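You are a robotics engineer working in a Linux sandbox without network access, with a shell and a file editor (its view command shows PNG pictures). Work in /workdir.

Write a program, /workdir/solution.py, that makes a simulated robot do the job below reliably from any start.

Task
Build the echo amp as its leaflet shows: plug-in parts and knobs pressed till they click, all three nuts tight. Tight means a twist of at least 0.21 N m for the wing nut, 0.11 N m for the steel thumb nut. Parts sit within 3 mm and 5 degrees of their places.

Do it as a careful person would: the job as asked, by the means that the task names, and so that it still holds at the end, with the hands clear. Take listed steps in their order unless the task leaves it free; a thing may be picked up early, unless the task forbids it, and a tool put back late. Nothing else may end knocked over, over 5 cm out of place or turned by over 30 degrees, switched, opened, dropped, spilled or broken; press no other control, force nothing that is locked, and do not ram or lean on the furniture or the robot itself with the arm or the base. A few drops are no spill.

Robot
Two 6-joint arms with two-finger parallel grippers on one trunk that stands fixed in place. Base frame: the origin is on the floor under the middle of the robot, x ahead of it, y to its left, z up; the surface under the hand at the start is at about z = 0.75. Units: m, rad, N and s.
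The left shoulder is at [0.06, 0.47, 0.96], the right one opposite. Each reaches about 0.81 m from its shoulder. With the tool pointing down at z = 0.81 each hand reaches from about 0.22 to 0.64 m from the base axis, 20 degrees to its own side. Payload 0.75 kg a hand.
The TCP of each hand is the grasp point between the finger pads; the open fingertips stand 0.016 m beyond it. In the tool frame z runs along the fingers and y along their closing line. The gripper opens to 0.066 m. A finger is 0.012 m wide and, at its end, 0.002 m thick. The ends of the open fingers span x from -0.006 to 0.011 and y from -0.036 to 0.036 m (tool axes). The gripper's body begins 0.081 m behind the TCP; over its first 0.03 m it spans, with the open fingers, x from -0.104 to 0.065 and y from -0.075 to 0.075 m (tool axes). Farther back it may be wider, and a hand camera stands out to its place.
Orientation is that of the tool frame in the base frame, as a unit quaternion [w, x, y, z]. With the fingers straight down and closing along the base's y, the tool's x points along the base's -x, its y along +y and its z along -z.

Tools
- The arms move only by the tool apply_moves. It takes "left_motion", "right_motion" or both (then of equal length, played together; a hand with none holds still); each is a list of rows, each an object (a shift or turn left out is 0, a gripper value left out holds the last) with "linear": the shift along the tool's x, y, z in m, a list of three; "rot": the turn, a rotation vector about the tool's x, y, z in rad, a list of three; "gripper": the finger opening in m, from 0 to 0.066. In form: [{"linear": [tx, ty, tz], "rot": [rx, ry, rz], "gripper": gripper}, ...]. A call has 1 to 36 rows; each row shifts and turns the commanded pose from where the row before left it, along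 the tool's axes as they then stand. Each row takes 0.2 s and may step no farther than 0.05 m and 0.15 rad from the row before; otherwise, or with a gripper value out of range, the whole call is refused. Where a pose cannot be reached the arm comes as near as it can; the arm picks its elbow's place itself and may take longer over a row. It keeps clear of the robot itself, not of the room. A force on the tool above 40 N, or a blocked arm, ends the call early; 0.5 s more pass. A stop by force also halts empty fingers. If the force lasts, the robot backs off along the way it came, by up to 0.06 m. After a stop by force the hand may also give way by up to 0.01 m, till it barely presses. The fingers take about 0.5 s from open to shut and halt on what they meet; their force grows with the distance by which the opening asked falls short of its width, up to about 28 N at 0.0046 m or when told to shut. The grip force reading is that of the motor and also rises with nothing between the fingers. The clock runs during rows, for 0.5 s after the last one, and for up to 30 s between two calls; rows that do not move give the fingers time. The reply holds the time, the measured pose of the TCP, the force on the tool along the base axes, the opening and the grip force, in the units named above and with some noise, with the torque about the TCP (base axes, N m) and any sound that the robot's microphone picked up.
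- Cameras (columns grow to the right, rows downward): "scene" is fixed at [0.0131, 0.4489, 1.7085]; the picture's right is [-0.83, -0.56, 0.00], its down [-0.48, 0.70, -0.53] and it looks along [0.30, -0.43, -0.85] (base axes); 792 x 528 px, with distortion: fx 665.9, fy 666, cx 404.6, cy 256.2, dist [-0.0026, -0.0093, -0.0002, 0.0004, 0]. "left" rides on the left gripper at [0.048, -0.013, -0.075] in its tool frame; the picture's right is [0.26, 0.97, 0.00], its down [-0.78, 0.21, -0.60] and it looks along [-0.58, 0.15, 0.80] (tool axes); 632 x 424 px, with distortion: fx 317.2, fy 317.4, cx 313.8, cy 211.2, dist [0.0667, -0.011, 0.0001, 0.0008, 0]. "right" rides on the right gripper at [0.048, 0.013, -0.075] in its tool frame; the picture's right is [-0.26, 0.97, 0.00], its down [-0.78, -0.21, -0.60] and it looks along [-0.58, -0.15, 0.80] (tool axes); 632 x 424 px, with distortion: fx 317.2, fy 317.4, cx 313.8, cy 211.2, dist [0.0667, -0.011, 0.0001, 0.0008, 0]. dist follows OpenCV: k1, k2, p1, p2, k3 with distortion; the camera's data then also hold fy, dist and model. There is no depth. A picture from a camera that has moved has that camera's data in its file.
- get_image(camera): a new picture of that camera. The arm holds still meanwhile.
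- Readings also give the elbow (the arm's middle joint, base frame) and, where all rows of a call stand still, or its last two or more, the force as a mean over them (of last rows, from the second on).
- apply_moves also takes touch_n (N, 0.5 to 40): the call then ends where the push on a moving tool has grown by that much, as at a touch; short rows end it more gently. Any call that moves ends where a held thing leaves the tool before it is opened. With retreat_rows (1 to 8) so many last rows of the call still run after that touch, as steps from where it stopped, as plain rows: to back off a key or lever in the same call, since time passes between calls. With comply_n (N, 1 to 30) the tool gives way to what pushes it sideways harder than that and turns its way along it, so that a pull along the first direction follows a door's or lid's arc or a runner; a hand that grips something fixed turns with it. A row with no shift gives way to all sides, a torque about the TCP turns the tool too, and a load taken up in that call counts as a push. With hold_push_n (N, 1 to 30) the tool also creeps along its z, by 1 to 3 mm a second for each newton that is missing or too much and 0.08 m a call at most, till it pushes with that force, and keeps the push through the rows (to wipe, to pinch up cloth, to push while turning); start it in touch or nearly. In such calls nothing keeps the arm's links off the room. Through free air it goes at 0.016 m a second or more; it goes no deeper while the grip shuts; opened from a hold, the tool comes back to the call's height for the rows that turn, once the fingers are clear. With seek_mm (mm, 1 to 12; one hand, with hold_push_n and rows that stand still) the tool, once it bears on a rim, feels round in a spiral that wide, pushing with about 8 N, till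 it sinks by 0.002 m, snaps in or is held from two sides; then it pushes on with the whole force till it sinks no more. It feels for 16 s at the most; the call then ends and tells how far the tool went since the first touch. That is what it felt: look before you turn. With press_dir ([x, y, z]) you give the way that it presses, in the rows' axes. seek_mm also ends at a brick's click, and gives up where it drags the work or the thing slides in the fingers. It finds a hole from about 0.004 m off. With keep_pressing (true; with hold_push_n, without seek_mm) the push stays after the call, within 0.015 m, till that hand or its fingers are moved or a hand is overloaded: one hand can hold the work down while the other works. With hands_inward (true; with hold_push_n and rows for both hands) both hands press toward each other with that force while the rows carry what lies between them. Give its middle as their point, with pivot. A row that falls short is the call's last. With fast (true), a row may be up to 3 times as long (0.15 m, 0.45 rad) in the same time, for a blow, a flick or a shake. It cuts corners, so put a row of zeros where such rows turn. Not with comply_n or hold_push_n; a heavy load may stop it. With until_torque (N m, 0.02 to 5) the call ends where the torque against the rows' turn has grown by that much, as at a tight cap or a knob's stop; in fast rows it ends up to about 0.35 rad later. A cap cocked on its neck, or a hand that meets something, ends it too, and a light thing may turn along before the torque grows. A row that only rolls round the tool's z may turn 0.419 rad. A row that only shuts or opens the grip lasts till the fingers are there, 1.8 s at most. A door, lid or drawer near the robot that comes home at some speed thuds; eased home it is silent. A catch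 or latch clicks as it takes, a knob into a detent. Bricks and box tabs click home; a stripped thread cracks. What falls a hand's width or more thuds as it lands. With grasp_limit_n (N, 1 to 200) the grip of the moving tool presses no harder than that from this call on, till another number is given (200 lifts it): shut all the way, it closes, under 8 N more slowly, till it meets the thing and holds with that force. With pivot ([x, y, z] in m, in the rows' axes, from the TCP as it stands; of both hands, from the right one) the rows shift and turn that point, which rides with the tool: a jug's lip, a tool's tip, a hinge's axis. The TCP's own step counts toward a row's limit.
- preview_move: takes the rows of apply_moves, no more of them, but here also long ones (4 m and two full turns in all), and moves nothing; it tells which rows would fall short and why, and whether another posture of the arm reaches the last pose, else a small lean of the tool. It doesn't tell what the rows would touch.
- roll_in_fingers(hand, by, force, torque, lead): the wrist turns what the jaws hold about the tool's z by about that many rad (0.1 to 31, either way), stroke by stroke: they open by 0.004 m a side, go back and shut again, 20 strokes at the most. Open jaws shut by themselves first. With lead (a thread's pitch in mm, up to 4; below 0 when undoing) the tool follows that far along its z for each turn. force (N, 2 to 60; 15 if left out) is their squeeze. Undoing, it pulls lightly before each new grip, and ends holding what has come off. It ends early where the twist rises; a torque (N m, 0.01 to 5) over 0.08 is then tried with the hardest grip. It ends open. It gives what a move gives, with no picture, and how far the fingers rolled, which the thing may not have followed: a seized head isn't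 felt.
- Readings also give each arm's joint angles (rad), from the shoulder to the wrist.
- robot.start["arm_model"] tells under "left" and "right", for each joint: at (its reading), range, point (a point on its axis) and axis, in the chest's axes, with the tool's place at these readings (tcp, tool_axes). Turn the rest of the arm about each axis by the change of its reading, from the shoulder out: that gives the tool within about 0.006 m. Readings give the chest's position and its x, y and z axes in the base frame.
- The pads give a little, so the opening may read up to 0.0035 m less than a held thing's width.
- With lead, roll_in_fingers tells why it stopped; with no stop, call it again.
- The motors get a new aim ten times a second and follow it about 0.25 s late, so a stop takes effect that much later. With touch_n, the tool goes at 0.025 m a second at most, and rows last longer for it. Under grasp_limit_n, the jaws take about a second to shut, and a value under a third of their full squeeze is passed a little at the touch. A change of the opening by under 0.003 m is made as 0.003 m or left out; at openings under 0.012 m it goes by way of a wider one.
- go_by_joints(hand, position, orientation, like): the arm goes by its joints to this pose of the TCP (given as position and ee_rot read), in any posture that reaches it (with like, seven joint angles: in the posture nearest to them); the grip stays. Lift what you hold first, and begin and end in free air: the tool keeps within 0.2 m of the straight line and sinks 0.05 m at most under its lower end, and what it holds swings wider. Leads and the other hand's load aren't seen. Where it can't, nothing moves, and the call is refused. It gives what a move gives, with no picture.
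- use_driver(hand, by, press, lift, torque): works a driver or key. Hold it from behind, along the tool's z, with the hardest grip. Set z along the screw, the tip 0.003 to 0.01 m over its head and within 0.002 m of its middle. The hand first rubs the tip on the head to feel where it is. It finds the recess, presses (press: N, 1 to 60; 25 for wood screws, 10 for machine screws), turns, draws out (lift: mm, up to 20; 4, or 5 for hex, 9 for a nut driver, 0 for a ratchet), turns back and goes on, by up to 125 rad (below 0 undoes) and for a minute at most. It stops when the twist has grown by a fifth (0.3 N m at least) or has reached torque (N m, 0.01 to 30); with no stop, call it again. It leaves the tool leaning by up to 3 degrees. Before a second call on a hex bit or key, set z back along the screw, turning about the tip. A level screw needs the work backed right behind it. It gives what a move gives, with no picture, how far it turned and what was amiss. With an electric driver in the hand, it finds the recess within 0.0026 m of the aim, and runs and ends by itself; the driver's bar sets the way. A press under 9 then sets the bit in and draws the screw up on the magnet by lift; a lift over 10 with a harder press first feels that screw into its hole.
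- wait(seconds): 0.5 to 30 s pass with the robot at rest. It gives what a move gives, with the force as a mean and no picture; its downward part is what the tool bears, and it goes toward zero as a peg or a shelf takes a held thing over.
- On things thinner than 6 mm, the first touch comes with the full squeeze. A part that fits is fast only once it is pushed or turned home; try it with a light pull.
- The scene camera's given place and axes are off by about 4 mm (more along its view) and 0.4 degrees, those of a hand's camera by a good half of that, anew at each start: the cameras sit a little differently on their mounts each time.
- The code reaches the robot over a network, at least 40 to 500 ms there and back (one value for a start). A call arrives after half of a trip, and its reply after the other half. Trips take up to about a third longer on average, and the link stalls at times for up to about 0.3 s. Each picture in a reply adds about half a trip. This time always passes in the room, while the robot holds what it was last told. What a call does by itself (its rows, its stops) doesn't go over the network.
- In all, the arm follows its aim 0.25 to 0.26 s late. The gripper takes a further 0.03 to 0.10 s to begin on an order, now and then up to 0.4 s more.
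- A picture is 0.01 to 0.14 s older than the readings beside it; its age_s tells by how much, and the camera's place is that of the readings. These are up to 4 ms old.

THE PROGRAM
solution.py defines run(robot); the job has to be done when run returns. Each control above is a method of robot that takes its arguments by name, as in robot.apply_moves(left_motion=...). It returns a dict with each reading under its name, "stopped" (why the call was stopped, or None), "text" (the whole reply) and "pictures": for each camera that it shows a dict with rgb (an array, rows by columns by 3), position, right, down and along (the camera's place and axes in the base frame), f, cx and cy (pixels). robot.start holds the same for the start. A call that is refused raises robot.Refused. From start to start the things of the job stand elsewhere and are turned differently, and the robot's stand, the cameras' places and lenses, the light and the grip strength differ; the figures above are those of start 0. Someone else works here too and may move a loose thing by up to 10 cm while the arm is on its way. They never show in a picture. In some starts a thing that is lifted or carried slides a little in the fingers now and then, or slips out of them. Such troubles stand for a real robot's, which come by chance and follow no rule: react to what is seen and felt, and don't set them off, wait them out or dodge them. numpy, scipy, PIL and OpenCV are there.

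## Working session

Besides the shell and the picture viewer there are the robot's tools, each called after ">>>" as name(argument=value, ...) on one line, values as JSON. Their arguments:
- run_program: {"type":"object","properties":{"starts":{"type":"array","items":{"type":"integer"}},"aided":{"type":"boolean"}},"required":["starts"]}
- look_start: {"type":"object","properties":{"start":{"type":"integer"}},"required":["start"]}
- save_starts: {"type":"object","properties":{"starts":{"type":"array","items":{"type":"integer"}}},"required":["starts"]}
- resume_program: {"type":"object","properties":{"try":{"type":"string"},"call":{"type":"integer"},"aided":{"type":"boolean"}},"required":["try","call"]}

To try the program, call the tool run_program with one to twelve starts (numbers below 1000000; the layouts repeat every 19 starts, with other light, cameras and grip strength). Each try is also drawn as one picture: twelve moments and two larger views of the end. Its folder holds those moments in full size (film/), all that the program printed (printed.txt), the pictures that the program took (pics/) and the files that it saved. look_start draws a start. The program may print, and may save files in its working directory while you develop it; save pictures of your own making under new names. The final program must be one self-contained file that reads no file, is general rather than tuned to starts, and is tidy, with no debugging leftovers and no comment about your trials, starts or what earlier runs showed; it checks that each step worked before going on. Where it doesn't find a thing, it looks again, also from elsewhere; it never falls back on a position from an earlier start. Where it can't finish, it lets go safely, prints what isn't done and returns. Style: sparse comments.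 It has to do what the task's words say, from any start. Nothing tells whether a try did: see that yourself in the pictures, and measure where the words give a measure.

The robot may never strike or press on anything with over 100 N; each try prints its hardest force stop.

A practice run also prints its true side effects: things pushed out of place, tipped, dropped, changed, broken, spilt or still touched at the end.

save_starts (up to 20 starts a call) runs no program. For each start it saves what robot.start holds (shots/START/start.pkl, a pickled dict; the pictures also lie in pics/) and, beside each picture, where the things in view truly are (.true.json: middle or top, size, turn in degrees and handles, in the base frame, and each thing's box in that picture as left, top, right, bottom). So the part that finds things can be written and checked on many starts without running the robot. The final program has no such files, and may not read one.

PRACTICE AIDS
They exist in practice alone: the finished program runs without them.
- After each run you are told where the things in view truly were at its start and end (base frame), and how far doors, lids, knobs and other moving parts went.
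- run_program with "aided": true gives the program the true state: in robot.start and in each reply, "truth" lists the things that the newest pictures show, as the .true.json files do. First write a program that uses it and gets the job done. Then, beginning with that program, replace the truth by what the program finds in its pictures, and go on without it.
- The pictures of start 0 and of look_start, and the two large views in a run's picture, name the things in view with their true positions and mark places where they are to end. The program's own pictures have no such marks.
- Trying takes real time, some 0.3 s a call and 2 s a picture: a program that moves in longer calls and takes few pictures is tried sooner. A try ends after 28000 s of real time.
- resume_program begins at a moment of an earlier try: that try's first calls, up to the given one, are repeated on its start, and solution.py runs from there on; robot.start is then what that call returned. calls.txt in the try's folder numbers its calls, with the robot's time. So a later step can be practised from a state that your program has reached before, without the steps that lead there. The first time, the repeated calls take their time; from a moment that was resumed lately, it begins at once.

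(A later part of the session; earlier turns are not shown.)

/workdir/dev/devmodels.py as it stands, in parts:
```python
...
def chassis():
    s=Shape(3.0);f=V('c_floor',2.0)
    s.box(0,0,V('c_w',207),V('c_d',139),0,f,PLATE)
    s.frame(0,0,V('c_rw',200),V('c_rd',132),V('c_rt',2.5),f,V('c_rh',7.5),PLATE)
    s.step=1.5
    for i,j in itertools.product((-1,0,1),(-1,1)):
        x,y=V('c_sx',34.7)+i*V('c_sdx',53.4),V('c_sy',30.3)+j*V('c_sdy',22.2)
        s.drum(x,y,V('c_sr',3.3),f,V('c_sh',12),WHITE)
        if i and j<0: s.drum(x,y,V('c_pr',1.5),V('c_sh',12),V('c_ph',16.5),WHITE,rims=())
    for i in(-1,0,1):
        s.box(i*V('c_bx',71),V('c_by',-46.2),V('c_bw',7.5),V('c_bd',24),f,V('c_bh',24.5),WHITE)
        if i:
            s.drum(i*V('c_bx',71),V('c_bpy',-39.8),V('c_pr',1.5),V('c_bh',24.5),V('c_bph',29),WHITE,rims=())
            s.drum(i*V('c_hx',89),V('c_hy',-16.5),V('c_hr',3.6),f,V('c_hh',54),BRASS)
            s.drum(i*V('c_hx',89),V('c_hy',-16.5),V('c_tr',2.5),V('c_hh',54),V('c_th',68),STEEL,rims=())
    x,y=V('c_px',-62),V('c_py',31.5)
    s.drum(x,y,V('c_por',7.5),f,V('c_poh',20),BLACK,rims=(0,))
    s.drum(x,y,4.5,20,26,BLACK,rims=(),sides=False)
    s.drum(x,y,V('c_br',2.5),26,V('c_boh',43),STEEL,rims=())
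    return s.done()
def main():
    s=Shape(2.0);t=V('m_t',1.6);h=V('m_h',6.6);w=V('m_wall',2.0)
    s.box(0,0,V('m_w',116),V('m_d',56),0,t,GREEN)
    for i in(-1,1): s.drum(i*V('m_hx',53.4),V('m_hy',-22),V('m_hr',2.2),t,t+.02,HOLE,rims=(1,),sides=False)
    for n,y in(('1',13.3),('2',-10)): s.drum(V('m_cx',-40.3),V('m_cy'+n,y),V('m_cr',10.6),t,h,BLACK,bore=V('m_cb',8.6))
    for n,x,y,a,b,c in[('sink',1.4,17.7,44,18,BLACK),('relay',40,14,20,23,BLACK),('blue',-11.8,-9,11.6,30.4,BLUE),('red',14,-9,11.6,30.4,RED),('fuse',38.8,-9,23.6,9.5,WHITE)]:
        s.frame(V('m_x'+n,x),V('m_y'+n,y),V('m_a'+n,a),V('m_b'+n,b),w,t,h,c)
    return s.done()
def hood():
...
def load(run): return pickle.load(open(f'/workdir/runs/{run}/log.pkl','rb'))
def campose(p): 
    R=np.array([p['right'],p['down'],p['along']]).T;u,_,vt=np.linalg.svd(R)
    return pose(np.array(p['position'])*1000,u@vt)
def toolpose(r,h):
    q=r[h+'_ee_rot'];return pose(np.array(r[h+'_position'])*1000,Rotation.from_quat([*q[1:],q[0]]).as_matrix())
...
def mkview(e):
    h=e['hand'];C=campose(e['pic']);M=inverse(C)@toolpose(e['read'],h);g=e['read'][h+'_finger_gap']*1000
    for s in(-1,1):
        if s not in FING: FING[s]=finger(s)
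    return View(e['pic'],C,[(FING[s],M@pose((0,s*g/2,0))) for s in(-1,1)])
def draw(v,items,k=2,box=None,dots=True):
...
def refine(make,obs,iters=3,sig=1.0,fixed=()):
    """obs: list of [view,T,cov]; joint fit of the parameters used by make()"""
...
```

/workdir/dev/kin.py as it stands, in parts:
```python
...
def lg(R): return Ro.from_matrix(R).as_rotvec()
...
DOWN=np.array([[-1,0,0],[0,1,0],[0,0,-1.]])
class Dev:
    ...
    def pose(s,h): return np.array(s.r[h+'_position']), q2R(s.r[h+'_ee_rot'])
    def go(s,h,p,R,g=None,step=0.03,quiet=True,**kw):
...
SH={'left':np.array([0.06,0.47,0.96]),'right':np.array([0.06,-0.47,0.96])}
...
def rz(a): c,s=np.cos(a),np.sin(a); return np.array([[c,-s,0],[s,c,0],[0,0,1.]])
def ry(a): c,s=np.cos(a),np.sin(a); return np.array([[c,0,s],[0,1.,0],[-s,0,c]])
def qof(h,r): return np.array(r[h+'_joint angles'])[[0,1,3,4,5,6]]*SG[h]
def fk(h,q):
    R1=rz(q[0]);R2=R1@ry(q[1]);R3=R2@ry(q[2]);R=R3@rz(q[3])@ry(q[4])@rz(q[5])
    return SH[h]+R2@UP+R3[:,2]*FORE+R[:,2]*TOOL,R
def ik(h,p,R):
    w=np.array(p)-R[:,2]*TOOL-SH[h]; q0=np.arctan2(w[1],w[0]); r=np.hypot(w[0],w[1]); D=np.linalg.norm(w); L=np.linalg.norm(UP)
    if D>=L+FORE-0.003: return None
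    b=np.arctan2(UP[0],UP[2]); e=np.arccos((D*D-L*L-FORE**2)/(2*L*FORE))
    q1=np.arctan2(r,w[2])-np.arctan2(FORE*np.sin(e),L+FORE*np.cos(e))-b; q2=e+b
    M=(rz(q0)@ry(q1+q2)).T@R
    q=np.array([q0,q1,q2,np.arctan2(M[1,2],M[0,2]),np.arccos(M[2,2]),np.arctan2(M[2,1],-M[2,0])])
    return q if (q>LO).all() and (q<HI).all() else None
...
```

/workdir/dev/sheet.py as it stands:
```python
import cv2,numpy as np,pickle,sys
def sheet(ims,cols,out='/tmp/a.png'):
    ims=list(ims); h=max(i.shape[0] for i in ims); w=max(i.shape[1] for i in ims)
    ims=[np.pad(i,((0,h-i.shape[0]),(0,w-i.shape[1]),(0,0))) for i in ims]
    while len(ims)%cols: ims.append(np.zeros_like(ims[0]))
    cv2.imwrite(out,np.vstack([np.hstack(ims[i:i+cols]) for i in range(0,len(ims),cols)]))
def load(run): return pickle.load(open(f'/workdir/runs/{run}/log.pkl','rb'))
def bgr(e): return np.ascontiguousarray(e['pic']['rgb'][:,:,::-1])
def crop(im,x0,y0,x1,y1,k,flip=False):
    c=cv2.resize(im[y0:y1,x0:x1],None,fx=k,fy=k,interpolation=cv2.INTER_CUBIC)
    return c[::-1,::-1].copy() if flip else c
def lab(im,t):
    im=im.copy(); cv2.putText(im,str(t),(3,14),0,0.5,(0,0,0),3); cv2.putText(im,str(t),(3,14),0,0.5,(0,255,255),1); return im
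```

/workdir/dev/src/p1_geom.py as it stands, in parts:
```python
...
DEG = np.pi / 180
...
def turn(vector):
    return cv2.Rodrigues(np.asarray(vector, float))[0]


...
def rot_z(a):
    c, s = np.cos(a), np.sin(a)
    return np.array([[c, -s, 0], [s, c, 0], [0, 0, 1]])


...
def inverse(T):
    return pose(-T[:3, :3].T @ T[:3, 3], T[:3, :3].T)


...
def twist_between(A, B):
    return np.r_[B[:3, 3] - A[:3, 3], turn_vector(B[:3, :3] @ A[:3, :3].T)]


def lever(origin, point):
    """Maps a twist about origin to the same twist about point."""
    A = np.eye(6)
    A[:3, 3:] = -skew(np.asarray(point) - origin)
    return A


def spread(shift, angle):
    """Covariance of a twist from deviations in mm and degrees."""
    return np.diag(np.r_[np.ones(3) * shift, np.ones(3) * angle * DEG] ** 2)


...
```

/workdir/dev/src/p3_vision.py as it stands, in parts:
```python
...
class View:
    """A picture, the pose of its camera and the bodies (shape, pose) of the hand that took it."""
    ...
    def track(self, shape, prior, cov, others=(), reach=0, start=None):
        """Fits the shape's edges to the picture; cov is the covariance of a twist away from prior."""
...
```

View /tmp/a.png

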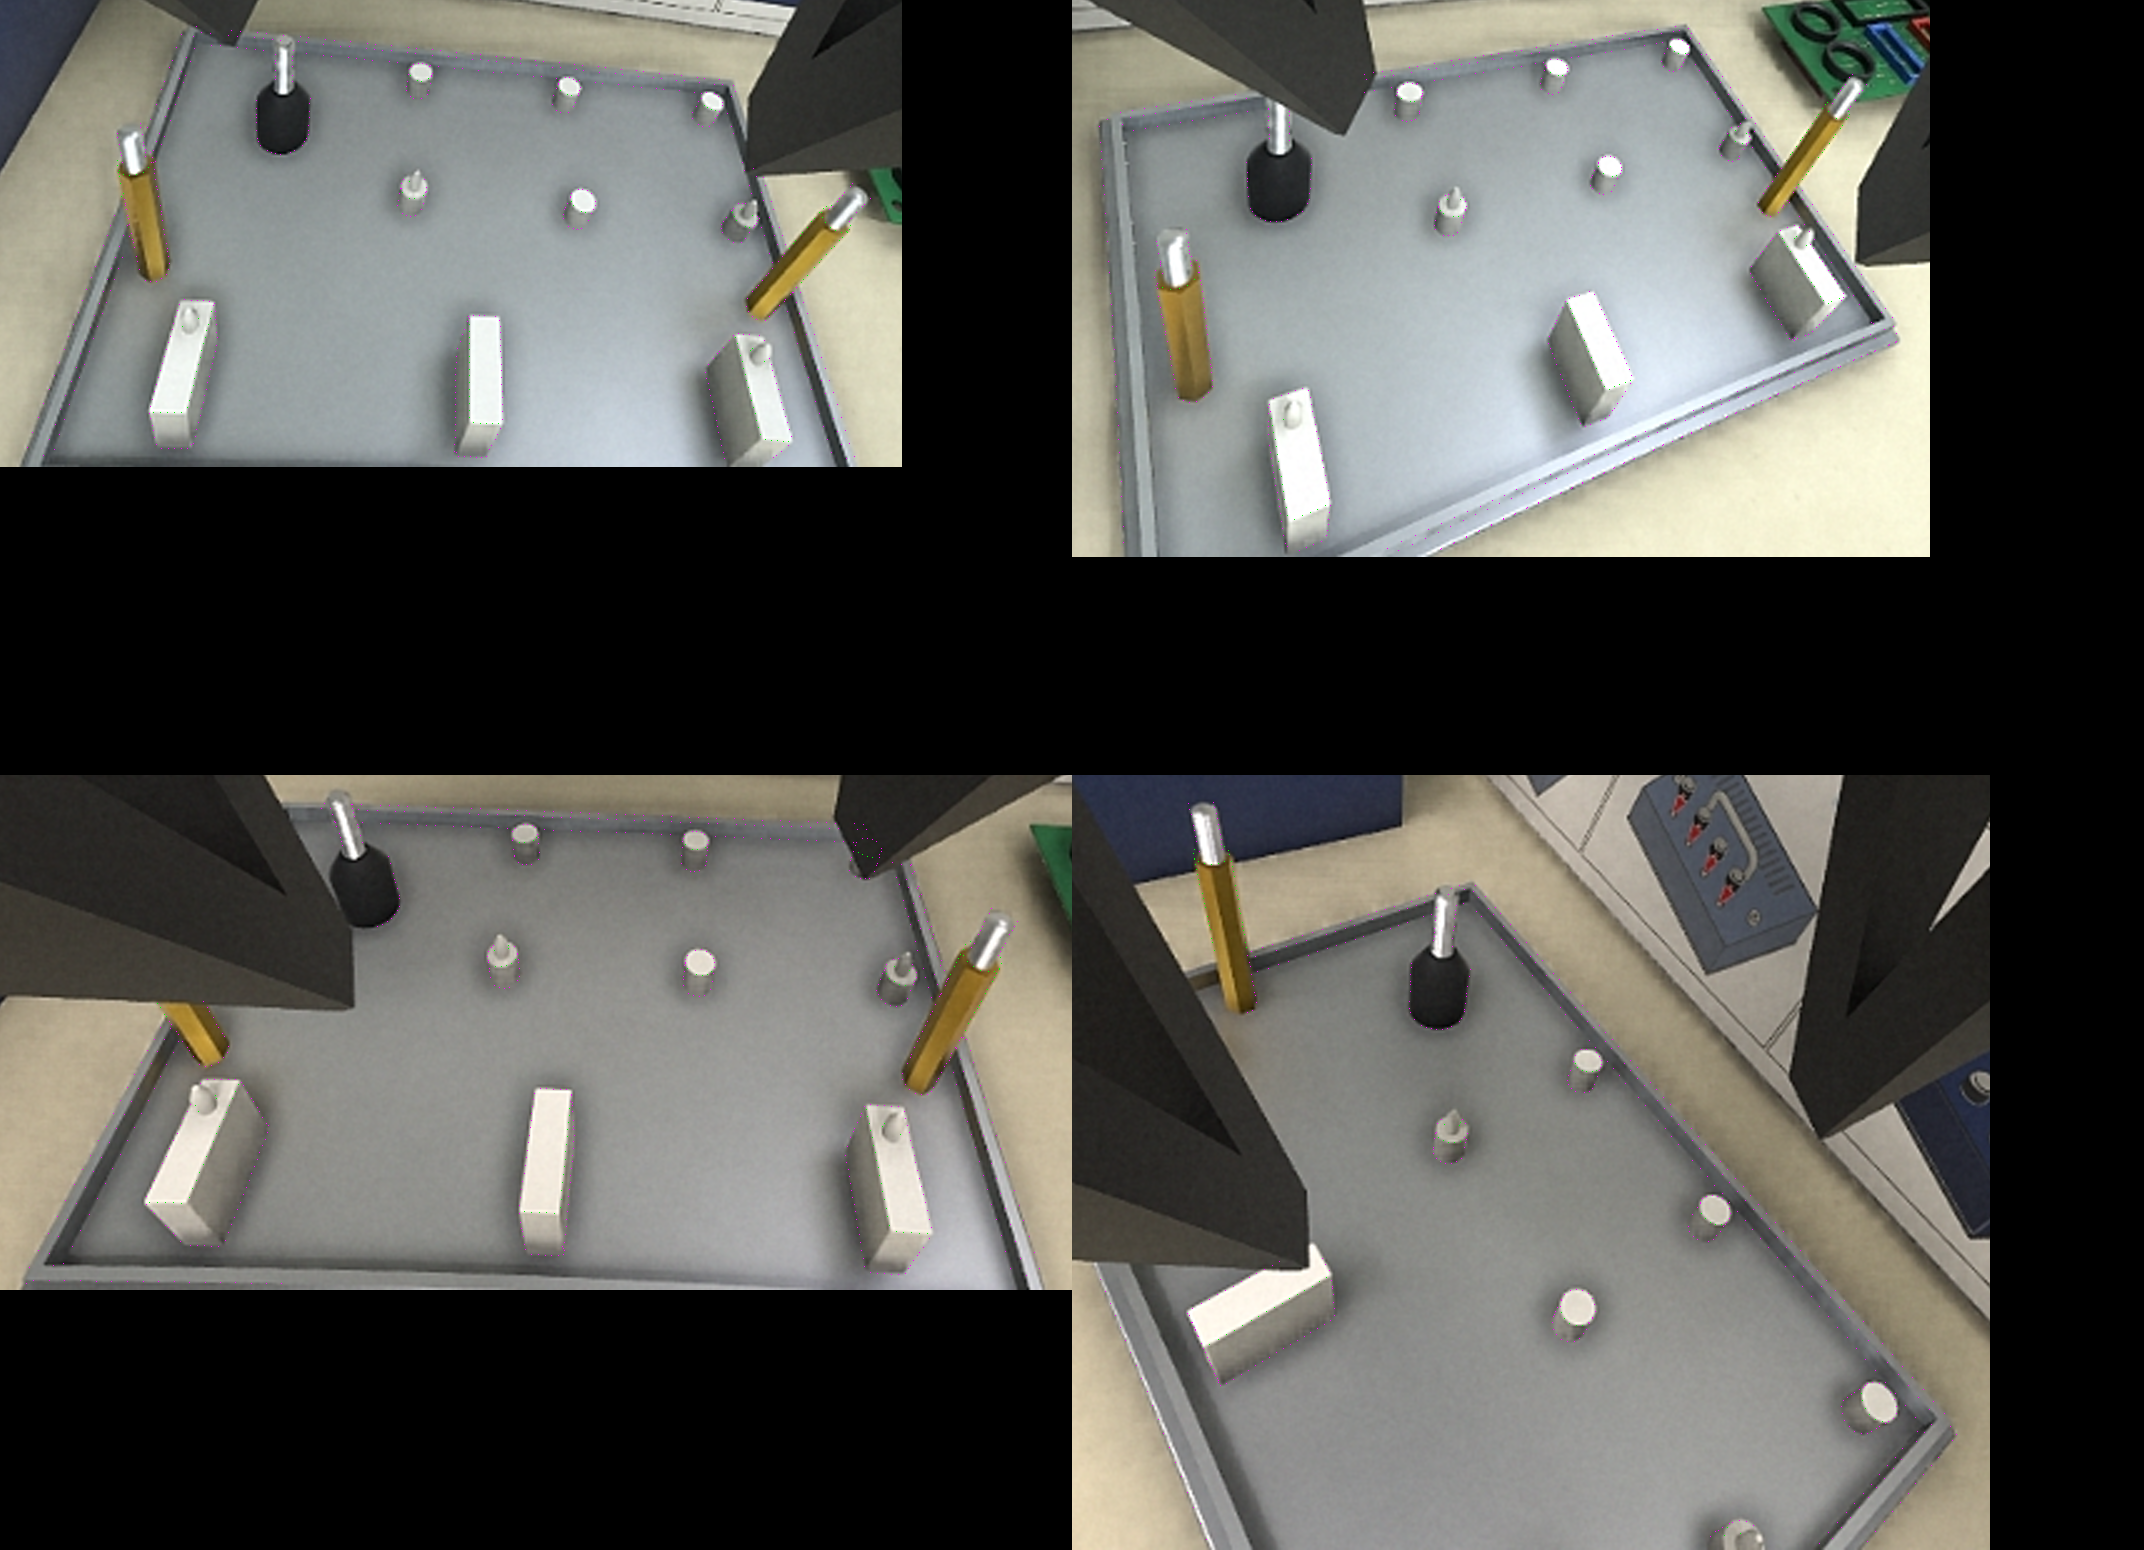

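```bash
cd /workdir/dev; python3 - <<'EOF'
import json
P=json.load(open('par.json'))
P.update(c_floor=2,c_rh=8,c_sh=12,c_bh=25,c_hh=54.4,c_d=138.6,c_w=206.6,c_ph=16,c_bph=29,c_poh=21,c_th=70,c_boh=45)
json.dump(P,open('par.json','w'))
EOF
sed -i "s/s.box(0,0,V('c_w',207),V('c_d',139),0,f,PLATE)/s.box(0,0,V('c_w',207),V('c_d',139),f-.4,f,PLATE)/" devmodels.py
cat > t1.py <<'EOF'
from devmodels import *
L=load('005_start0');s=chassis();T0=pose((466,-30,750),rot_z(-88*DEG));obs=[];idx=[]
for i,e in enumerate(L):
    if e['tag']!='amplifier chassis': continue
    v=mkview(e);A=lever(v.camera[:3,3],T0[:3,3]);cov=A@spread(5,2.5)@A.T
    f=v.track(s,T0,cov,reach=30);f=v.track(s,T0,cov,reach=6,start=f.T)
    if f.share>.45: obs.append([v,f.T,cov]);idx.append(i)
refine(chassis,obs,8,fixed=('c_bx','c_floor'))
pickle.dump({i:o[1] for i,o in zip(idx,obs)},open('ch_poses.pkl','wb'))
EOF
python3 t1.py | tail -2
cat > t2.py <<'EOF'
from devmodels import *
import kin
from scipy.optimize import least_squares
np.set_printoptions(precision=2,suppress=True,linewidth=170)
L=load('005_start0');CP=pickle.load(open('ch_poses.pkl','rb'))
D=[]
for i,T in CP.items():
    e=L[i];h=e['hand'];Tt=toolpose(e['read'],h);C=campose(e['pic'])
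    q=kin.qof(h,e['read']);qc=kin.ik(h,*e['cmd'][h])
    D.append(dict(h=h,q=q,qc=qc,Tt=Tt,M=inverse(Tt)@C,obs=inverse(T)@C))
def FK(h,q): p,R=kin.fk(h,q);return pose(p*1000,R)
def grav(h,q):
    def U(q):
        R2=kin.rz(q[0])@kin.ry(q[1]);R3=R2@kin.ry(q[2]);p,R=kin.fk(h,q);e=R2@kin.UP;w=e+R3[:,2]*.3
        return 9.81*(0.79*(R2@[0.016,0,.206])[2]+.32*(e+R3[:,2]*.106)[2]+.41*(e+R3[:,2]*.25)[2]+.115*(w+R[:,2]*.047)[2]+.6*(w+R@[-.02,0,.115])[2])
    return -np.array([(U(q+1e-4*d)-U(q))/1e-4 for d in np.eye(6)])
for d in D: d['g']=grav(d['h'],d['q'])
def run(useg,useb,show=False):
    def f(x):
        r=[];W=pose((466+x[0],-30+x[1],750),rot_z(-88*DEG+x[2]*DEG))
        for d in D:
            k=3+(d['h']=='right')*24;y=x[k:k+24]
            dq=y[:6]+useg*y[12:18]*d['g']+useb*y[18:24]*np.tanh((d['qc']-d['q'])/.002)
            T=d['Tt']@inverse(FK(d['h'],d['q']))@FK(d['h'],d['q']+dq*DEG)
            C=T@d['M']@pose(y[6:9],turn(y[9:12]*DEG));E=twist_between(C,W@d['obs']);E=lever((W@d['obs'])[:3,3],W[:3,3])@E
            r+=[*(E[:3]/.5),*(E[3:]/DEG/.15)]
        for k in(3,27): y=x[k:k+24];r+=[*(y[:6]/3),*(y[6:9]/2),*(y[9:12]/.25),*(y[12:18]/3),*(y[18:]/1)]
        return np.r_[r,x[:3]/.4]
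    s=least_squares(f,np.zeros(51));R=s.fun[:6*len(D)].reshape(-1,6)*[.5,.5,.5,.15,.15,.15]
    print(useg,useb,'rms',R[:16].std(0),R[16:].std(0),s.x[:3])
    for k in(3,27):y=s.x[k:k+24];print('  off',y[:6],'cam',y[6:12],'\n  g',y[12:18],'b',y[18:])
    if show:
        for d,r in zip(D,R): print(r,d['g'],(d['qc']-d['q'])/DEG)
run(0,0);run(1,0);run(1,1,True)
EOF
python3 t2.py
```

```text
n 32 share,rms [0.892 0.327] max step 0.05
c_w=207.11 c_d=138.53 c_rw=199.99 c_rd=131.99 c_rt=2.43 c_rh=8.14 c_sx=34.07 c_sdx=53.05 c_sy=30.10 c_sdy=22.03 c_sr=3.96 c_sh=12.14 c_pr=1.84 c_ph=16.47? c_by=-46.07 c_bw=7.87 c_bd=23.88 c_bh=24.98 c_bpy=-39.94 c_bph=29.00? c_hx=88.11 c_hy=-16.00 c_hr=3.80 c_hh=54.66 c_tr=2.44 c_th=68.11? c_px=-62.06 c_py=30.17 c_por=8.08 c_poh=20.06? c_br=2.83 c_boh=43.11?
0 0 rms [0.16 0.41 0.35 0.05 0.1  0.09] [0.25 0.28 0.33 0.03 0.05 0.07] [ 0.02 -0.92  0.3 ]
  off [-0.16  0.22 -0.15 -0.28 -0.25 -0.76] cam [ 1.77 -1.65 -0.77  0.06 -0.13 -0.14] 
  g [ 0.  0. -0.  0. -0. -0.] b [-0. -0. -0. -0. -0.  0.]
  off [ 0.75  0.65 -0.29 -2.3   0.07  0.74] cam [-3.4   0.1  -1.91 -0.11  0.12  0.14] 
  g [0. 0. 0. 0. 0. 0.] b [0. 0. 0. 0. 0. 0.]
1 0 rms [0.13 0.24 0.32 0.06 0.06 0.04] [0.18 0.15 0.15 0.06 0.05 0.04] [ 0.09 -0.35  0.34]
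  off [-0.13  0.15 -1.16 -0.28 -0.03 -0.77] cam [ 1.78 -2.64  0.82 -0.07 -0.17 -0.17] 
  g [-0.   -0.02  0.31  0.89 -0.02 -1.23] b [-0. -0. -0.  0. -0.  0.]
  off [ 0.77  0.96  0.04 -2.29  0.14  0.68] cam [-3.31 -0.09 -1.6  -0.15  0.11  0.14] 
  g [ 0.   -0.03 -0.16  0.26  0.39 -0.6 ] b [0. 0. 0. 0. 0. 0.]
1 1 rms [0.13 0.23 0.32 0.06 0.06 0.04] [0.15 0.17 0.14 0.06 0.05 0.02] [ 0.09 -0.34  0.34]
  off [-0.12  0.04 -1.35 -0.28 -0.03 -0.75] cam [ 1.78 -2.62  0.83 -0.08 -0.17 -0.17] 
  g [ 0.   -0.01  0.37  0.9  -0.03 -0.91] b [ 0.   -0.01  0.    0.    0.   -0.02]
  off [ 0.77  0.94  0.41 -2.28  0.14  0.69] cam [-3.3  -0.08 -1.68 -0.14  0.1   0.14] 
  g [ 0.   -0.03 -0.27  0.2   0.31 -0.57] b [-0.   -0.    0.01 -0.01 -0.02  0.03]
[-0.05  0.04 -0.04 -0.06 -0.06  0.04] [-0.    8.17  3.64  0.01  0.22  0.02] [ 0.06  0.2   0.06 -0.22 -0.13  0.43]
[-0.1  -0.23 -0.03  0.05 -0.03  0.01] [-0.    7.47  3.62 -0.04  0.36  0.01] [-0.03 -1.36  0.86  0.18 -0.66 -0.23]
[ 0.29 -0.01  0.08 -0.02  0.05  0.02] [-0.    7.49  3.66 -0.11  0.28 -0.01] [-0.03 -0.42 -0.57 -0.18  0.07 -0.15]
[-0.09 -0.05 -0.   -0.02 -0.03  0.02] [-0.    8.72  3.66 -0.05  0.21  0.01] [ 0.26  0.15  0.19 -0.13 -0.18  0.21]
[ 0.03 -0.09  0.03 -0.13 -0.06 -0.02] [-0.    8.43  3.58  0.21  0.17  0.02] [ 0.25 -0.57 -0.13 -0.34  0.11  0.66]
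[-0.1   0.26  0.01 -0.02  0.15  0.01] [-0.    7.89  3.65  0.12  0.22 -0.02] [ 0.15 -1.35  0.38 -0.27  0.15 -0.12]
[-0.16  0.26 -0.56 -0.06 -0.08 -0.05] [-0.    8.11  3.6   0.27  0.16 -0.02] [-0.02  0.59 -0.95  0.02  0.62  0.47]
[ 0.06 -0.02  0.55  0.03  0.06  0.03] [-0.    8.07  3.63 -0.23  0.2   0.01] [ 0.27  0.62 -0.82  0.01  0.38 -0.02]
[0.21 0.41 0.29 0.01 0.05 0.01] [-0.    8.28  3.68 -0.15  0.26 -0.01] [-0.    0.23  0.03 -0.29 -0.63  0.21]
[-0.09 -0.27  0.42 -0.08  0.08 -0.01] [-0.    7.63  3.57 -0.31  0.19 -0.02] [ 0.15 -1.1   0.2   0.08  0.02  0.04]
[-0.25  0.34 -0.34 -0.17 -0.04 -0.1 ] [-0.    8.64  3.53  0.35  0.08  0.  ] [-0.1   1.44 -2.54  0.12  1.43 -0.02]
[ 0.08  0.21 -0.04 -0.04  0.08 -0.04] [-0.    8.2   3.68 -0.1   0.29 -0.03] [-0.12  0.44 -0.55 -0.    0.28 -0.15]
[-0.06  0.19 -0.33 -0.07 -0.   -0.04] [-0.    7.3   3.63  0.16  0.29 -0.  ] [ 0.2  -0.73 -0.56 -0.02  1.01  0.25]
[ 0.12 -0.44  0.44 -0.06  0.03  0.06] [-0.    8.06  3.59 -0.02  0.2   0.03] [-0.09  0.64 -0.86  0.07  0.37  0.38]
[-0.08  0.03 -0.34 -0.13  0.06  0.  ] [-0.    7.85  3.57  0.16  0.23  0.01] [-0.11 -1.27  0.4  -0.28 -0.25 -0.02]
[-0.08 -0.17 -0.44 -0.05  0.05 -0.03] [-0.    7.98  3.65  0.07  0.3  -0.02] [-0.09  0.18 -0.06 -0.17 -0.44 -0.34]
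[-0.12 -0.02  0.05 -0.05 -0.01 -0.02] [-0.    7.88  3.52  0.13  0.11 -0.03] [ 0.12 -0.07  0.39  0.04 -0.49 -0.19]
[ 0.12  0.29 -0.1   0.05 -0.02 -0.01] [-0.    7.49  3.4  -0.02  0.33 -0.02] [-0.04 -1.33  0.9   0.95 -0.93 -0.41]
[-0.14 -0.04 -0.06  0.08  0.06  0.04] [-0.    6.23  3.34 -0.23  0.23  0.02] [-0.15 -1.16  0.75  0.66  0.01 -0.78]
[-0.01 -0.27  0.05  0.08 -0.06  0.01] [-0.    6.58  3.35  0.17  0.31 -0.02] [-0.1   0.44 -0.33 -0.32 -0.37  0.08]
[ 0.03 -0.11 -0.05  0.04 -0.05 -0.  ] [-0.    7.44  3.43  0.02  0.37  0.  ] [-0.2   0.21  0.26  0.91 -0.62 -0.83]
[ 0.23 -0.08  0.    0.02 -0.01  0.01] [-0.    7.64  3.43 -0.03  0.26 -0.03] [ 0.07  0.29 -0.08 -0.12 -0.38  0.  ]
[ 0.15  0.02 -0.13  0.   -0.05  0.02] [-0.    8.01  3.52  0.15  0.17 -0.  ] [ 0.29  0.01  0.03  0.34 -0.4   0.17]
[ 0.03  0.24 -0.06 -0.11  0.   -0.04] [-0.    8.54  3.49  0.17  0.06 -0.03] [ 0.19 -0.61  1.3   0.12 -1.04 -0.01]
[-0.    0.09 -0.14 -0.03 -0.03 -0.01] [-0.    8.35  3.55  0.28  0.11 -0.03] [ 0.17 -2.02  1.43 -0.02 -0.88  0.43]
[-0.05  0.22 -0.19  0.01 -0.05 -0.02] [-0.    8.08  3.52  0.18  0.17  0.  ] [ 0.03 -1.93  1.1   0.53 -0.76  0.07]
[-0.21 -0.06  0.14  0.02 -0.1   0.03] [-0.    8.45  3.55 -0.01  0.14  0.02] [ 0.12 -0.22  0.49  0.33 -0.78  0.09]
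[-0.19 -0.32 -0.13  0.07 -0.03  0.01] [-0.    6.63  3.45  0.16  0.26 -0.02] [ 0.21 -1.34  0.55 -0.13 -0.5  -0.09]
[-0.16  0.02 -0.15 -0.1   0.01 -0.02] [-0.    8.34  3.52  0.07  0.17 -0.02] [ 0.19  0.45 -0.28  0.08 -0.19  0.08]
[ 0.32 -0.05  0.14 -0.06  0.    0.01] [-0.    8.49  3.5  -0.13  0.06  0.02] [ 0.15  0.69 -1.    0.58  0.29 -0.04]
[-0.05 -0.07  0.34  0.04  0.03  0.06] [-0.    6.91  3.41 -0.26  0.18 -0.01] [-0.15 -1.38  0.9   0.53 -0.47 -0.54]
[ 0.17  0.2   0.12 -0.03  0.1  -0.02] [-0.    8.76  3.55 -0.01  0.12  0.  ] [ 0.01 -0.14  0.06 -0.08 -0.26  0.1 ]
```

```bash
cd /workdir
cat > solution.py <<'EOF'
import sys,json,pickle; sys.path.insert(0,'/workdir/dev')
from kin import *
def run(robot):
    d=Dev(robot); h='right'; log=[]
    R=Rz(30)@DOWN; p=np.array([0.43,-0.12,0.87])
    d.go(h,p,R)
    def rec(tag): log.append((tag,d.cmd[h],{k:v for k,v in d.r.items() if k!='pictures'}))
    q=ik(h,p,R)
    def goq(q,tag,n=0):
        d.go(h,*fk(h,q)); rec(tag)
    for j,st in ((0,.001),(1,.003),(2,.003),(4,.003)):
        for s,n in ((1,12),(-1,22),(1,10)):
            for i in range(n):
                q=q+s*st*np.eye(6)[j]; goq(q,f'j{j}')
    for s,n in ((-1,25),(1,25)):
        for i in range(n):
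            p=p+[0,0,s*0.001]; d.go(h,p,R); rec('z')
    for dz in (0.03,-0.03,0.01,-0.01):
        p=p+[0,0,dz]; d.go(h,p,R); rec('big')
        for i in range(2): d.r=robot.wait(seconds=0.5); rec('wait')
    pickle.dump(log,open('log.pkl','wb'))
EOF
cat > dev/t3.py <<'EOF'
from kin import *
import pickle,sys,cv2
L=pickle.load(open(f'/workdir/runs/{sys.argv[1]}/log.pkl','rb'));h='right'
def qp(r):
    q=qof(h,r);p=np.array(r[h+'_position'])
    for _ in range(2):
        p0=fk(h,q)[0];J=np.array([(fk(h,q+1e-5*e)[0]-p0)/1e-5 for e in np.eye(6)]).T
        q=q+np.linalg.solve(J.T@J/1e-8+np.eye(6)/16e-8,J.T@(p-p0)/1e-8-(q-qof(h,r))/16e-8)
    return q
for j in (0,1,2,4):
    l=[x for x in L if x[0]==f'j{j}'];qc=np.array([ik(h,*x[1]) for x in l]);q=np.array([qp(x[2]) for x in l])
    print(j,'cmd-q',' '.join(f'{x:.1f}' for x in 1000*(qc-q)[:,j]));print('  q',' '.join(f'{x:.1f}' for x in 1000*(q-q[0])[:,j]));print('  others',np.ptp(q,axis=0)*1000)
for x in [x for x in L if x[0]=='z'][::2]+[x for x in L if x[0] in('big','wait')]:
    print(x[0],np.round(1000*(np.array(x[2][h+'_position'])-x[1][0]),1),np.round(1000*(ik(h,*x[1])-qp(x[2])),1),x[2][h+'_contact_force'])
EOF
```

```text
(no output)
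```

>>> run_program(starts=[0])

```text
start 0: the program ran to its end; ended at 211 s after 239 calls; force stops 0; side effects: none; picture: runs/006_start0/film.png
truly, at the start (base frame, m): amplifier chassis middle [0.466, -0.03, 0.786], turned -88.0 degrees; ring transformer middle [0.346, 0.15, 0.763], turned -51.0 degrees; clamp disc middle [0.307, -0.032, 0.754], turned -39.0 degrees; main board middle [0.513, -0.228, 0.764], turned -90.0 degrees; tone board middle [0.512, -0.314, 0.772], turned 0.0 degrees; amplifier hood middle [0.488, 0.214, 0.795], turned 89.0 degrees; wing nut middle [0.394, 0.392, 0.757], turned -120.0 degrees; capacitor middle [0.454, -0.504, 0.758], turned 93.0 degrees; capacitor middle [0.373, -0.202, 0.758], turned 28.0 degrees; heat sink middle [0.578, -0.266, 0.757], turned -21.0 degrees; relay middle [0.313, -0.348, 0.758], turned 6.0 degrees; blue player module middle [0.311, -0.207, 0.769], turned -108.0 degrees; red radio module middle [0.297, -0.25, 0.769], turned -108.0 degrees; flat fuse middle [0.597, -0.384, 0.753], turned 28.0 degrees; steel thumb nut middle [0.325, -0.513, 0.755], turned -107.0 degrees; steel thumb nut middle [0.387, -0.346, 0.755], turned -18.0 degrees
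truly, at the end (base frame, m): amplifier chassis middle [0.466, -0.03, 0.786], turned -88.0 degrees; ring transformer middle [0.346, 0.15, 0.763], turned -51.0 degrees; clamp disc middle [0.307, -0.032, 0.754], turned -39.0 degrees; main board middle [0.513, -0.228, 0.764], turned -90.0 degrees; tone board middle [0.512, -0.314, 0.772], turned 0.0 degrees; amplifier hood middle [0.488, 0.214, 0.795], turned 89.0 degrees; wing nut middle [0.394, 0.392, 0.757], turned -120.0 degrees; capacitor middle [0.454, -0.504, 0.758], turned 93.0 degrees; capacitor middle [0.373, -0.202, 0.758], turned 28.0 degrees; heat sink middle [0.578, -0.266, 0.757], turned -21.0 degrees; relay middle [0.313, -0.348, 0.758], turned 6.0 degrees; blue player module middle [0.311, -0.207, 0.769], turned -108.0 degrees; red radio module middle [0.297, -0.25, 0.769], turned -108.0 degrees; steel thumb nut middle [0.325, -0.513, 0.755], turned -107.0 degrees; steel thumb nut middle [0.387, -0.346, 0.755], turned -18.0 degrees; amplifier knob middle [0.514, 0.354, 0.758], turned -56.0 degrees
```

```bash
cd /workdir/dev; python3 t3.py 006_start0
```

```text
0 cmd-q 1.7 0.5 1.5 0.4 1.4 2.1 0.8 1.6 2.2 3.1 4.0 5.0 4.0 3.0 1.9 1.1 0.2 -1.4 -2.4 -3.2 -3.0 -3.6 -4.6 -4.3 -3.1 -3.3 -2.9 -3.3 -4.2 -4.4 -1.9 -2.7 -3.3 -4.2 -3.1 -2.1 -1.1 -0.0 1.0 2.0 2.3 2.2 2.5 1.5
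  q 0.0 2.2 2.2 4.3 4.3 4.6 6.9 7.0 7.4 7.5 7.7 7.7 7.7 7.7 7.8 7.6 7.5 8.1 8.1 7.9 6.7 6.3 6.3 5.0 2.7 2.0 0.6 -0.0 -0.1 -0.9 -4.5 -4.6 -5.0 -5.1 -5.2 -5.2 -5.2 -5.3 -5.3 -5.3 -4.6 -3.5 -2.8 -0.8
  others [13.3266  8.143  15.8175  3.4798 10.2713  9.    ]
1 cmd-q 0.2 3.0 4.7 7.5 7.0 8.0 9.4 2.3 5.1 3.0 5.8 8.4 4.1 -0.1 -3.1 -5.9 -8.7 -11.7 -14.7 -17.3 -19.6 -22.3 -25.1 -24.3 -26.4 -29.2 -26.3 -28.1 -31.4 -24.3 -27.0 -29.7 -23.8 -25.8 -22.6 -19.1 -16.0 -12.8 -9.5 -6.6 -3.5 -0.6 2.9 5.4
  q 0.0 0.2 1.5 1.6 5.2 7.2 8.8 18.9 19.1 24.2 24.4 24.8 26.1 27.3 27.3 27.1 26.9 26.9 26.9 26.5 25.8 25.5 25.3 21.5 20.6 20.4 14.5 13.3 13.6 3.5 3.2 2.9 -6.0 -7.0 -7.2 -7.7 -7.9 -8.0 -8.3 -8.2 -8.3 -8.2 -8.7 -8.2
  others [ 1.546  35.9893  7.2281  3.2619 13.4604  7.    ]
2 cmd-q 3.2 1.2 -1.0 2.1 1.4 -0.5 0.3 0.0 2.9 2.6 5.0 1.5 -1.8 -4.1 1.6 -0.8 -3.7 -4.7 1.6 1.3 -1.6 -3.2 -3.4 -3.3 -6.7 -3.9 1.9 4.4 1.4 -0.2 -3.2 2.3 4.5 7.5 10.4 9.4 12.1 15.3 15.8 14.0 7.9 4.2 2.2 3.8
  q 0.0 5.0 10.2 10.2 13.9 18.8 20.9 24.2 24.3 27.6 28.3 34.8 35.0 34.4 25.7 25.0 24.9 23.0 13.7 10.9 10.8 9.4 6.6 3.5 3.9 -1.9 -10.7 -16.2 -16.1 -17.5 -17.5 -26.0 -31.2 -37.2 -37.2 -33.2 -32.9 -33.0 -30.5 -25.7 -16.6 -10.0 -5.0 -3.6
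  others [ 1.7874  8.2362 72.22    3.2283 18.2461 10.    ]
4 cmd-q -8.6 -7.0 -4.2 0.4 3.5 2.2 -1.2 1.8 1.6 4.6 -8.4 -5.4 -11.5 -13.4 -16.2 0.5 -6.7 -9.6 -12.3 -3.5 -6.5 -9.3 -12.2 -4.2 -6.9 -10.3 -13.2 -6.1 -9.1 -10.3 -13.2 -7.3 -10.4 -13.3 -8.8 -5.7 0.8 1.8 6.3 0.3 2.3 -0.4 1.5 4.3
  q 0.0 1.4 1.6 0.1 -0.1 4.2 10.7 10.7 13.8 13.8 29.8 29.8 32.9 31.9 31.7 12.0 16.1 16.0 15.8 3.9 3.9 3.8 3.6 -7.4 -7.7 -7.3 -7.4 -17.4 -17.4 -19.3 -19.4 -28.2 -28.1 -28.2 -29.8 -29.9 -33.3 -31.4 -32.9 -23.8 -22.9 -17.1 -16.1 -15.8
  others [ 1.0693  3.3252  7.8932  3.2301 66.2639  9.    ]
z [ 0.7 -0.1 -1.7] [ 1.  -4.5  1.8  0.1  1.8 -3. ] [6.8, 6.5, -0.9]
z [ 0.3 -0.4  0.2] [ 0.9 -2.1  4.3  0.1 -5.4 -2. ] [-4.3, -3.8, -0.5]
z [ 0.6 -0.2  2.1] [ 1.   0.2  6.9  0.1 -8.5  2. ] [-1.9, -1.0, 2.7]
z [1.2 0.3 3.1] [ 0.5  2.6  6.2  2.  -5.9  2. ] [4.6, 3.9, 2.7]
z [1.4 0.5 4. ] [ 0.5  4.4  6.4  1.9 -4.6  2. ] [3.5, 2.7, 3.6]
z [1.4 0.7 4.7] [ 0.3  4.9  7.7  1.9 -6.4  0. ] [-1.9, -1.5, 2.3]
z [1.7 0.8 4.9] [ 0.5  3.9 10.   1.9 -7.7  0. ] [-1.2, -1.7, 2.9]
z [1.9 1.1 4.3] [ 0.4  2.7 10.5  1.9 -7.1  0. ] [-1.4, -2.0, 3.9]
z [2.1 1.4 5.5] [ 0.2  3.7 12.8  1.9 -9.3  0. ] [0.3, 0.3, 3.9]
z [2.4 1.5 5.6] [  0.4   2.9  14.7   1.9 -10.3   0. ] [0.3, 0.1, 3.3]
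z [2.5 1.7 5.9] [  0.3   3.3  15.4   1.9 -11.6   0. ] [0.5, 0.8, 3.6]
z [2.8 1.9 5. ] [  0.4   0.8  16.8   1.9 -10.    0. ] [-0.5, 0.4, 3.4]
z [2.8 1.9 5.9] [  0.4   2.5  16.6   1.9 -10.8   0. ] [2.5, 2.4, 3.3]
z [2.1 1.2 2.6] [ 0.5 -0.7 10.8  1.9 -5.5  0. ] [4.9, 3.8, 2.0]
z [1.8 0.9 0.3] [ 0.5 -3.6  8.   1.9 -1.   0. ] [0.6, 2.1, 0.4]
z [ 1.4  0.6 -1.8] [ 0.4 -6.5  5.6  1.9  1.8  0. ] [4.4, 4.9, 0.3]
z [ 0.  -0.9 -3.6] [ 0.6 -9.   3.6  2.  -4.1  0. ] [-4.1, -3.1, -1.8]
z [ 0.  -1.  -5.2] [  0.7 -11.1   1.6   2.   -0.2   0. ] [-1.2, -2.0, -2.4]
z [-0.5 -1.4 -6.9] [  0.6 -13.6   0.    2.   -0.6   0. ] [0.2, -0.3, -3.5]
z [-1.1 -1.9 -8.6] [  0.5 -15.7  -1.5   2.   -0.8   0. ] [-2.6, -4.0, -4.1]
z [-1.5 -2.1 -9.2] [  0.3 -17.8  -0.2   1.9  -3.3  -2. ] [-2.0, -2.7, -4.7]
z [-1.  -2.1 -9.2] [  0.8 -19.6   2.7   2.1  -5.2  -2. ] [-4.1, -2.9, -4.6]
z [ -1.5  -2.1 -10.7] [  0.3 -21.7   1.4   1.9  -3.5  -2. ] [-0.9, -1.4, -5.2]
z [ -1.5  -2.  -11.8] [ -0.  -23.6   0.6   2.8  -1.9  -2. ] [2.3, 1.8, -5.0]
z [ -1.1  -1.7 -11.6] [  0.  -25.3   4.2   2.8  -4.   -2. ] [1.5, 0.7, -4.7]
big [ -1.   -1.6 -13.7] [  0.  -29.4   4.3   2.8  -5.1  -2. ] [1.6, 1.3, -7.0]
wait [ -0.7  -1.3 -13.4] [  0.  -29.5   5.5   2.8  -5.   -2. ] [0.9, -0.4, -6.0]
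wait [ -0.5  -1.1 -12.9] [ -0.  -28.3   5.5   2.8  -4.6  -2. ] [0.1, 1.7, -5.8]
big [3.2 2.5 8.2] [ -0.1   2.5  24.2   2.7 -16.5  -2. ] [1.6, 1.5, 4.1]
wait [3.  2.2 7.3] [  0.    0.8  24.    2.8 -16.7  -2. ] [1.6, 1.0, 4.4]
wait [2.9 2.1 7. ] [  0.    0.7  23.2   2.8 -16.5  -2. ] [0.8, 0.6, 4.2]
big [ 0.7 -0.3 -2.8] [  0.4 -10.6   8.9   2.9  -6.8  -2. ] [-2.9, -3.2, -2.6]
wait [ 0.7 -0.2 -2.6] [  0.2 -10.3   9.1   2.9  -6.8  -2. ] [-1.6, -2.1, -3.0]
wait [ 0.8 -0.2 -2.4] [  0.3 -10.6  10.3   2.9  -8.5  -2. ] [-2.7, -1.9, -2.6]
big [2.2 1.8 5.9] [ -0.3   0.9  19.    2.6 -13.8  -2. ] [3.1, 3.0, 3.1]
wait [2.1 1.7 5.5] [ -0.3   0.9  17.7   2.6 -13.3  -2. ] [3.0, 2.4, 3.9]
wait [2.3 1.4 5.2] [  0.2   0.5  17.5   2.8 -13.2  -2. ] [1.6, 1.7, 2.9]
```

```bash
cd /workdir/dev; cat > t1.py <<'EOF'
from devmodels import *
from sheet import sheet,lab
def gather(make,T0,L,sel,thr=.45,reach=36):
    s=make();obs=[]
    for i,e in enumerate(L):
        if not sel(i,e): continue
        v=mkview(e);T1=T0(i) if callable(T0) else T0;A=lever(v.camera[:3,3],T1[:3,3]);cov=A@spread(5,2.5)@A.T
        f=v.track(s,T1,cov,reach=reach);f=v.track(s,T1,cov,reach=6,start=f.T)
        print(i,round(f.share,2),f.count,end=' | ')
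        if f.share>thr: obs.append([v,f.T,cov])
    print();return obs
if __name__=='__main__':
    L=load('005_start0');L3=load('003_start0')
    T0=pose((513,-228,761),rot_z(-90*DEG))
    om=gather(main,T0,L,lambda i,e:e['tag']=='main board')+gather(main,T0,L3,lambda i,e:e['tag']=='main')
    refine(main,om,10,fixed=('m_w',))
    oh=gather(hood,lambda i:pose((488,214,750) if i<31 else (460,224,750),rot_z(89*DEG)),L,lambda i,e:e['tag']=='amplifier hood',.2)
    print(len(oh))
    s=main();h=hood()
    sheet([draw(om[-4][0],[(s,om[-4][1])],3.2),draw(oh[1][0],[(h,oh[1][1])],2)],2)
EOF
python3 t1.py | cut -c1-1500| grep -v '^n '
cd ..; cat > solution.py <<'EOF'
import sys,json,pickle; sys.path.insert(0,'/workdir/dev')
from kin import *
def run(robot):
    d=Dev(robot); h='right'; rng=np.random.default_rng(0)
    R=Rz(30)@DOWN; p0=np.array([0.43,-0.12,0.86])
    d.go(h,p0,R)
    def play(qs):
        rows=[];p,Rc=d.cmd[h]
        for q in qs:
            p1,R1=fk(h,q); rows.append({'linear':list(Rc.T@(p1-p)),'rot':list(lg(Rc.T@R1))}); p,Rc=p1,R1
        d.r=robot.apply_moves(right_motion=rows); d.cmd[h]=(p,Rc)
    def err(p):
        e=1000*(np.array(d.r[h+'_position'])-p); return rz(-np.arctan2(*(p-SH[h])[[1,0]]))@e
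    B=np.array([.006,.022,.016,.012,.014,.01])
    back=np.array([.012,-.06,-.04,0,.04,0])
    S={'degauss8':lambda q:[q+B*(-1)**k*(1.6-1.6*k/8) for k in range(9)],
       'degauss16':lambda q:[q+B*(-1)**k*(1.6-1.6*k/16) for k in range(17)],
       'degauss_slow':lambda q:[q+B*(-1)**(k//2)*(1.4-1.4*(k//2)/10) for k in range(22)],
       'side3':lambda q:[q+back,q+back]+[q+back*(1-k/3) for k in range(1,4)],
       'side8':lambda q:[q+back,q+back]+[q+back*(1-k/8) for k in range(1,9)],
       'up5':lambda q:[ik(h,fk(h,q)[0]+[0,0,z],R) for z in (.03,.03,.024,.018,.012,.006,0)]}
    for n,f in S.items():
        E=[];W=[];Q=[]
        for i in range(10):
            p=p0+rng.uniform(-.002,.002,3); q=ik(h,p,R); play(f(q)); E.append(err(p)); Q.append(1000*(q-qof(h,d.r)))
            d.r=robot.wait(seconds=1); W.append(err(p)-E[-1])
        print(n,'mean',np.mean(E,0).round(2),'sd',np.std(E,0).round(2),'creep',np.mean(W,0).round(2),np.std(W,0).round(2),'q',np.mean(Q,0).round(1),np.std(Q,0).round(1))
EOF
```

```text
56 0.77 535 | 57 0.65 447 | 58 0.75 523 | 59 0.7 490 | 60 0.77 536 | 61 0.73 505 | 62 0.77 537 | 63 0.74 515 | 64 0.72 505 | 65 0.79 549 | 
0 0.75 521 | 1 0.64 444 | 2 0.62 431 | 3 0.63 438 | 
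m_t=0.81 m_h=5.62 m_wall=1.97 m_d=55.73 m_hx=53.12 m_hy=-21.97 m_hr=2.02 m_cx=-40.12 m_cy1=13.38 m_cr=10.60 m_cb=8.19 m_cy2=-10.65 m_xsink=1.86 m_ysink=18.22 m_asink=44.21 m_bsink=18.42 m_xrelay=40.57 m_yrelay=14.22 m_arelay=20.51 m_brelay=23.32 m_xblue=-12.00 m_yblue=-9.66 m_ablue=11.65 m_bblue=30.60 m_xred=14.09 m_yred=-9.65 m_ared=11.64 m_bred=30.59 m_xfuse=39.11 m_yfuse=-9.63 m_afuse=23.59 m_bfuse=9.73
30 0.14 67 | 31 0.58 220 | 32 0.57 250 | 33 0.49 303 | 34 0.56 189 | 35 0.52 309 | 36 0.54 257 | 37 0.55 277 | 38 0.55 223 | 39 0.55 150 | 
9
```

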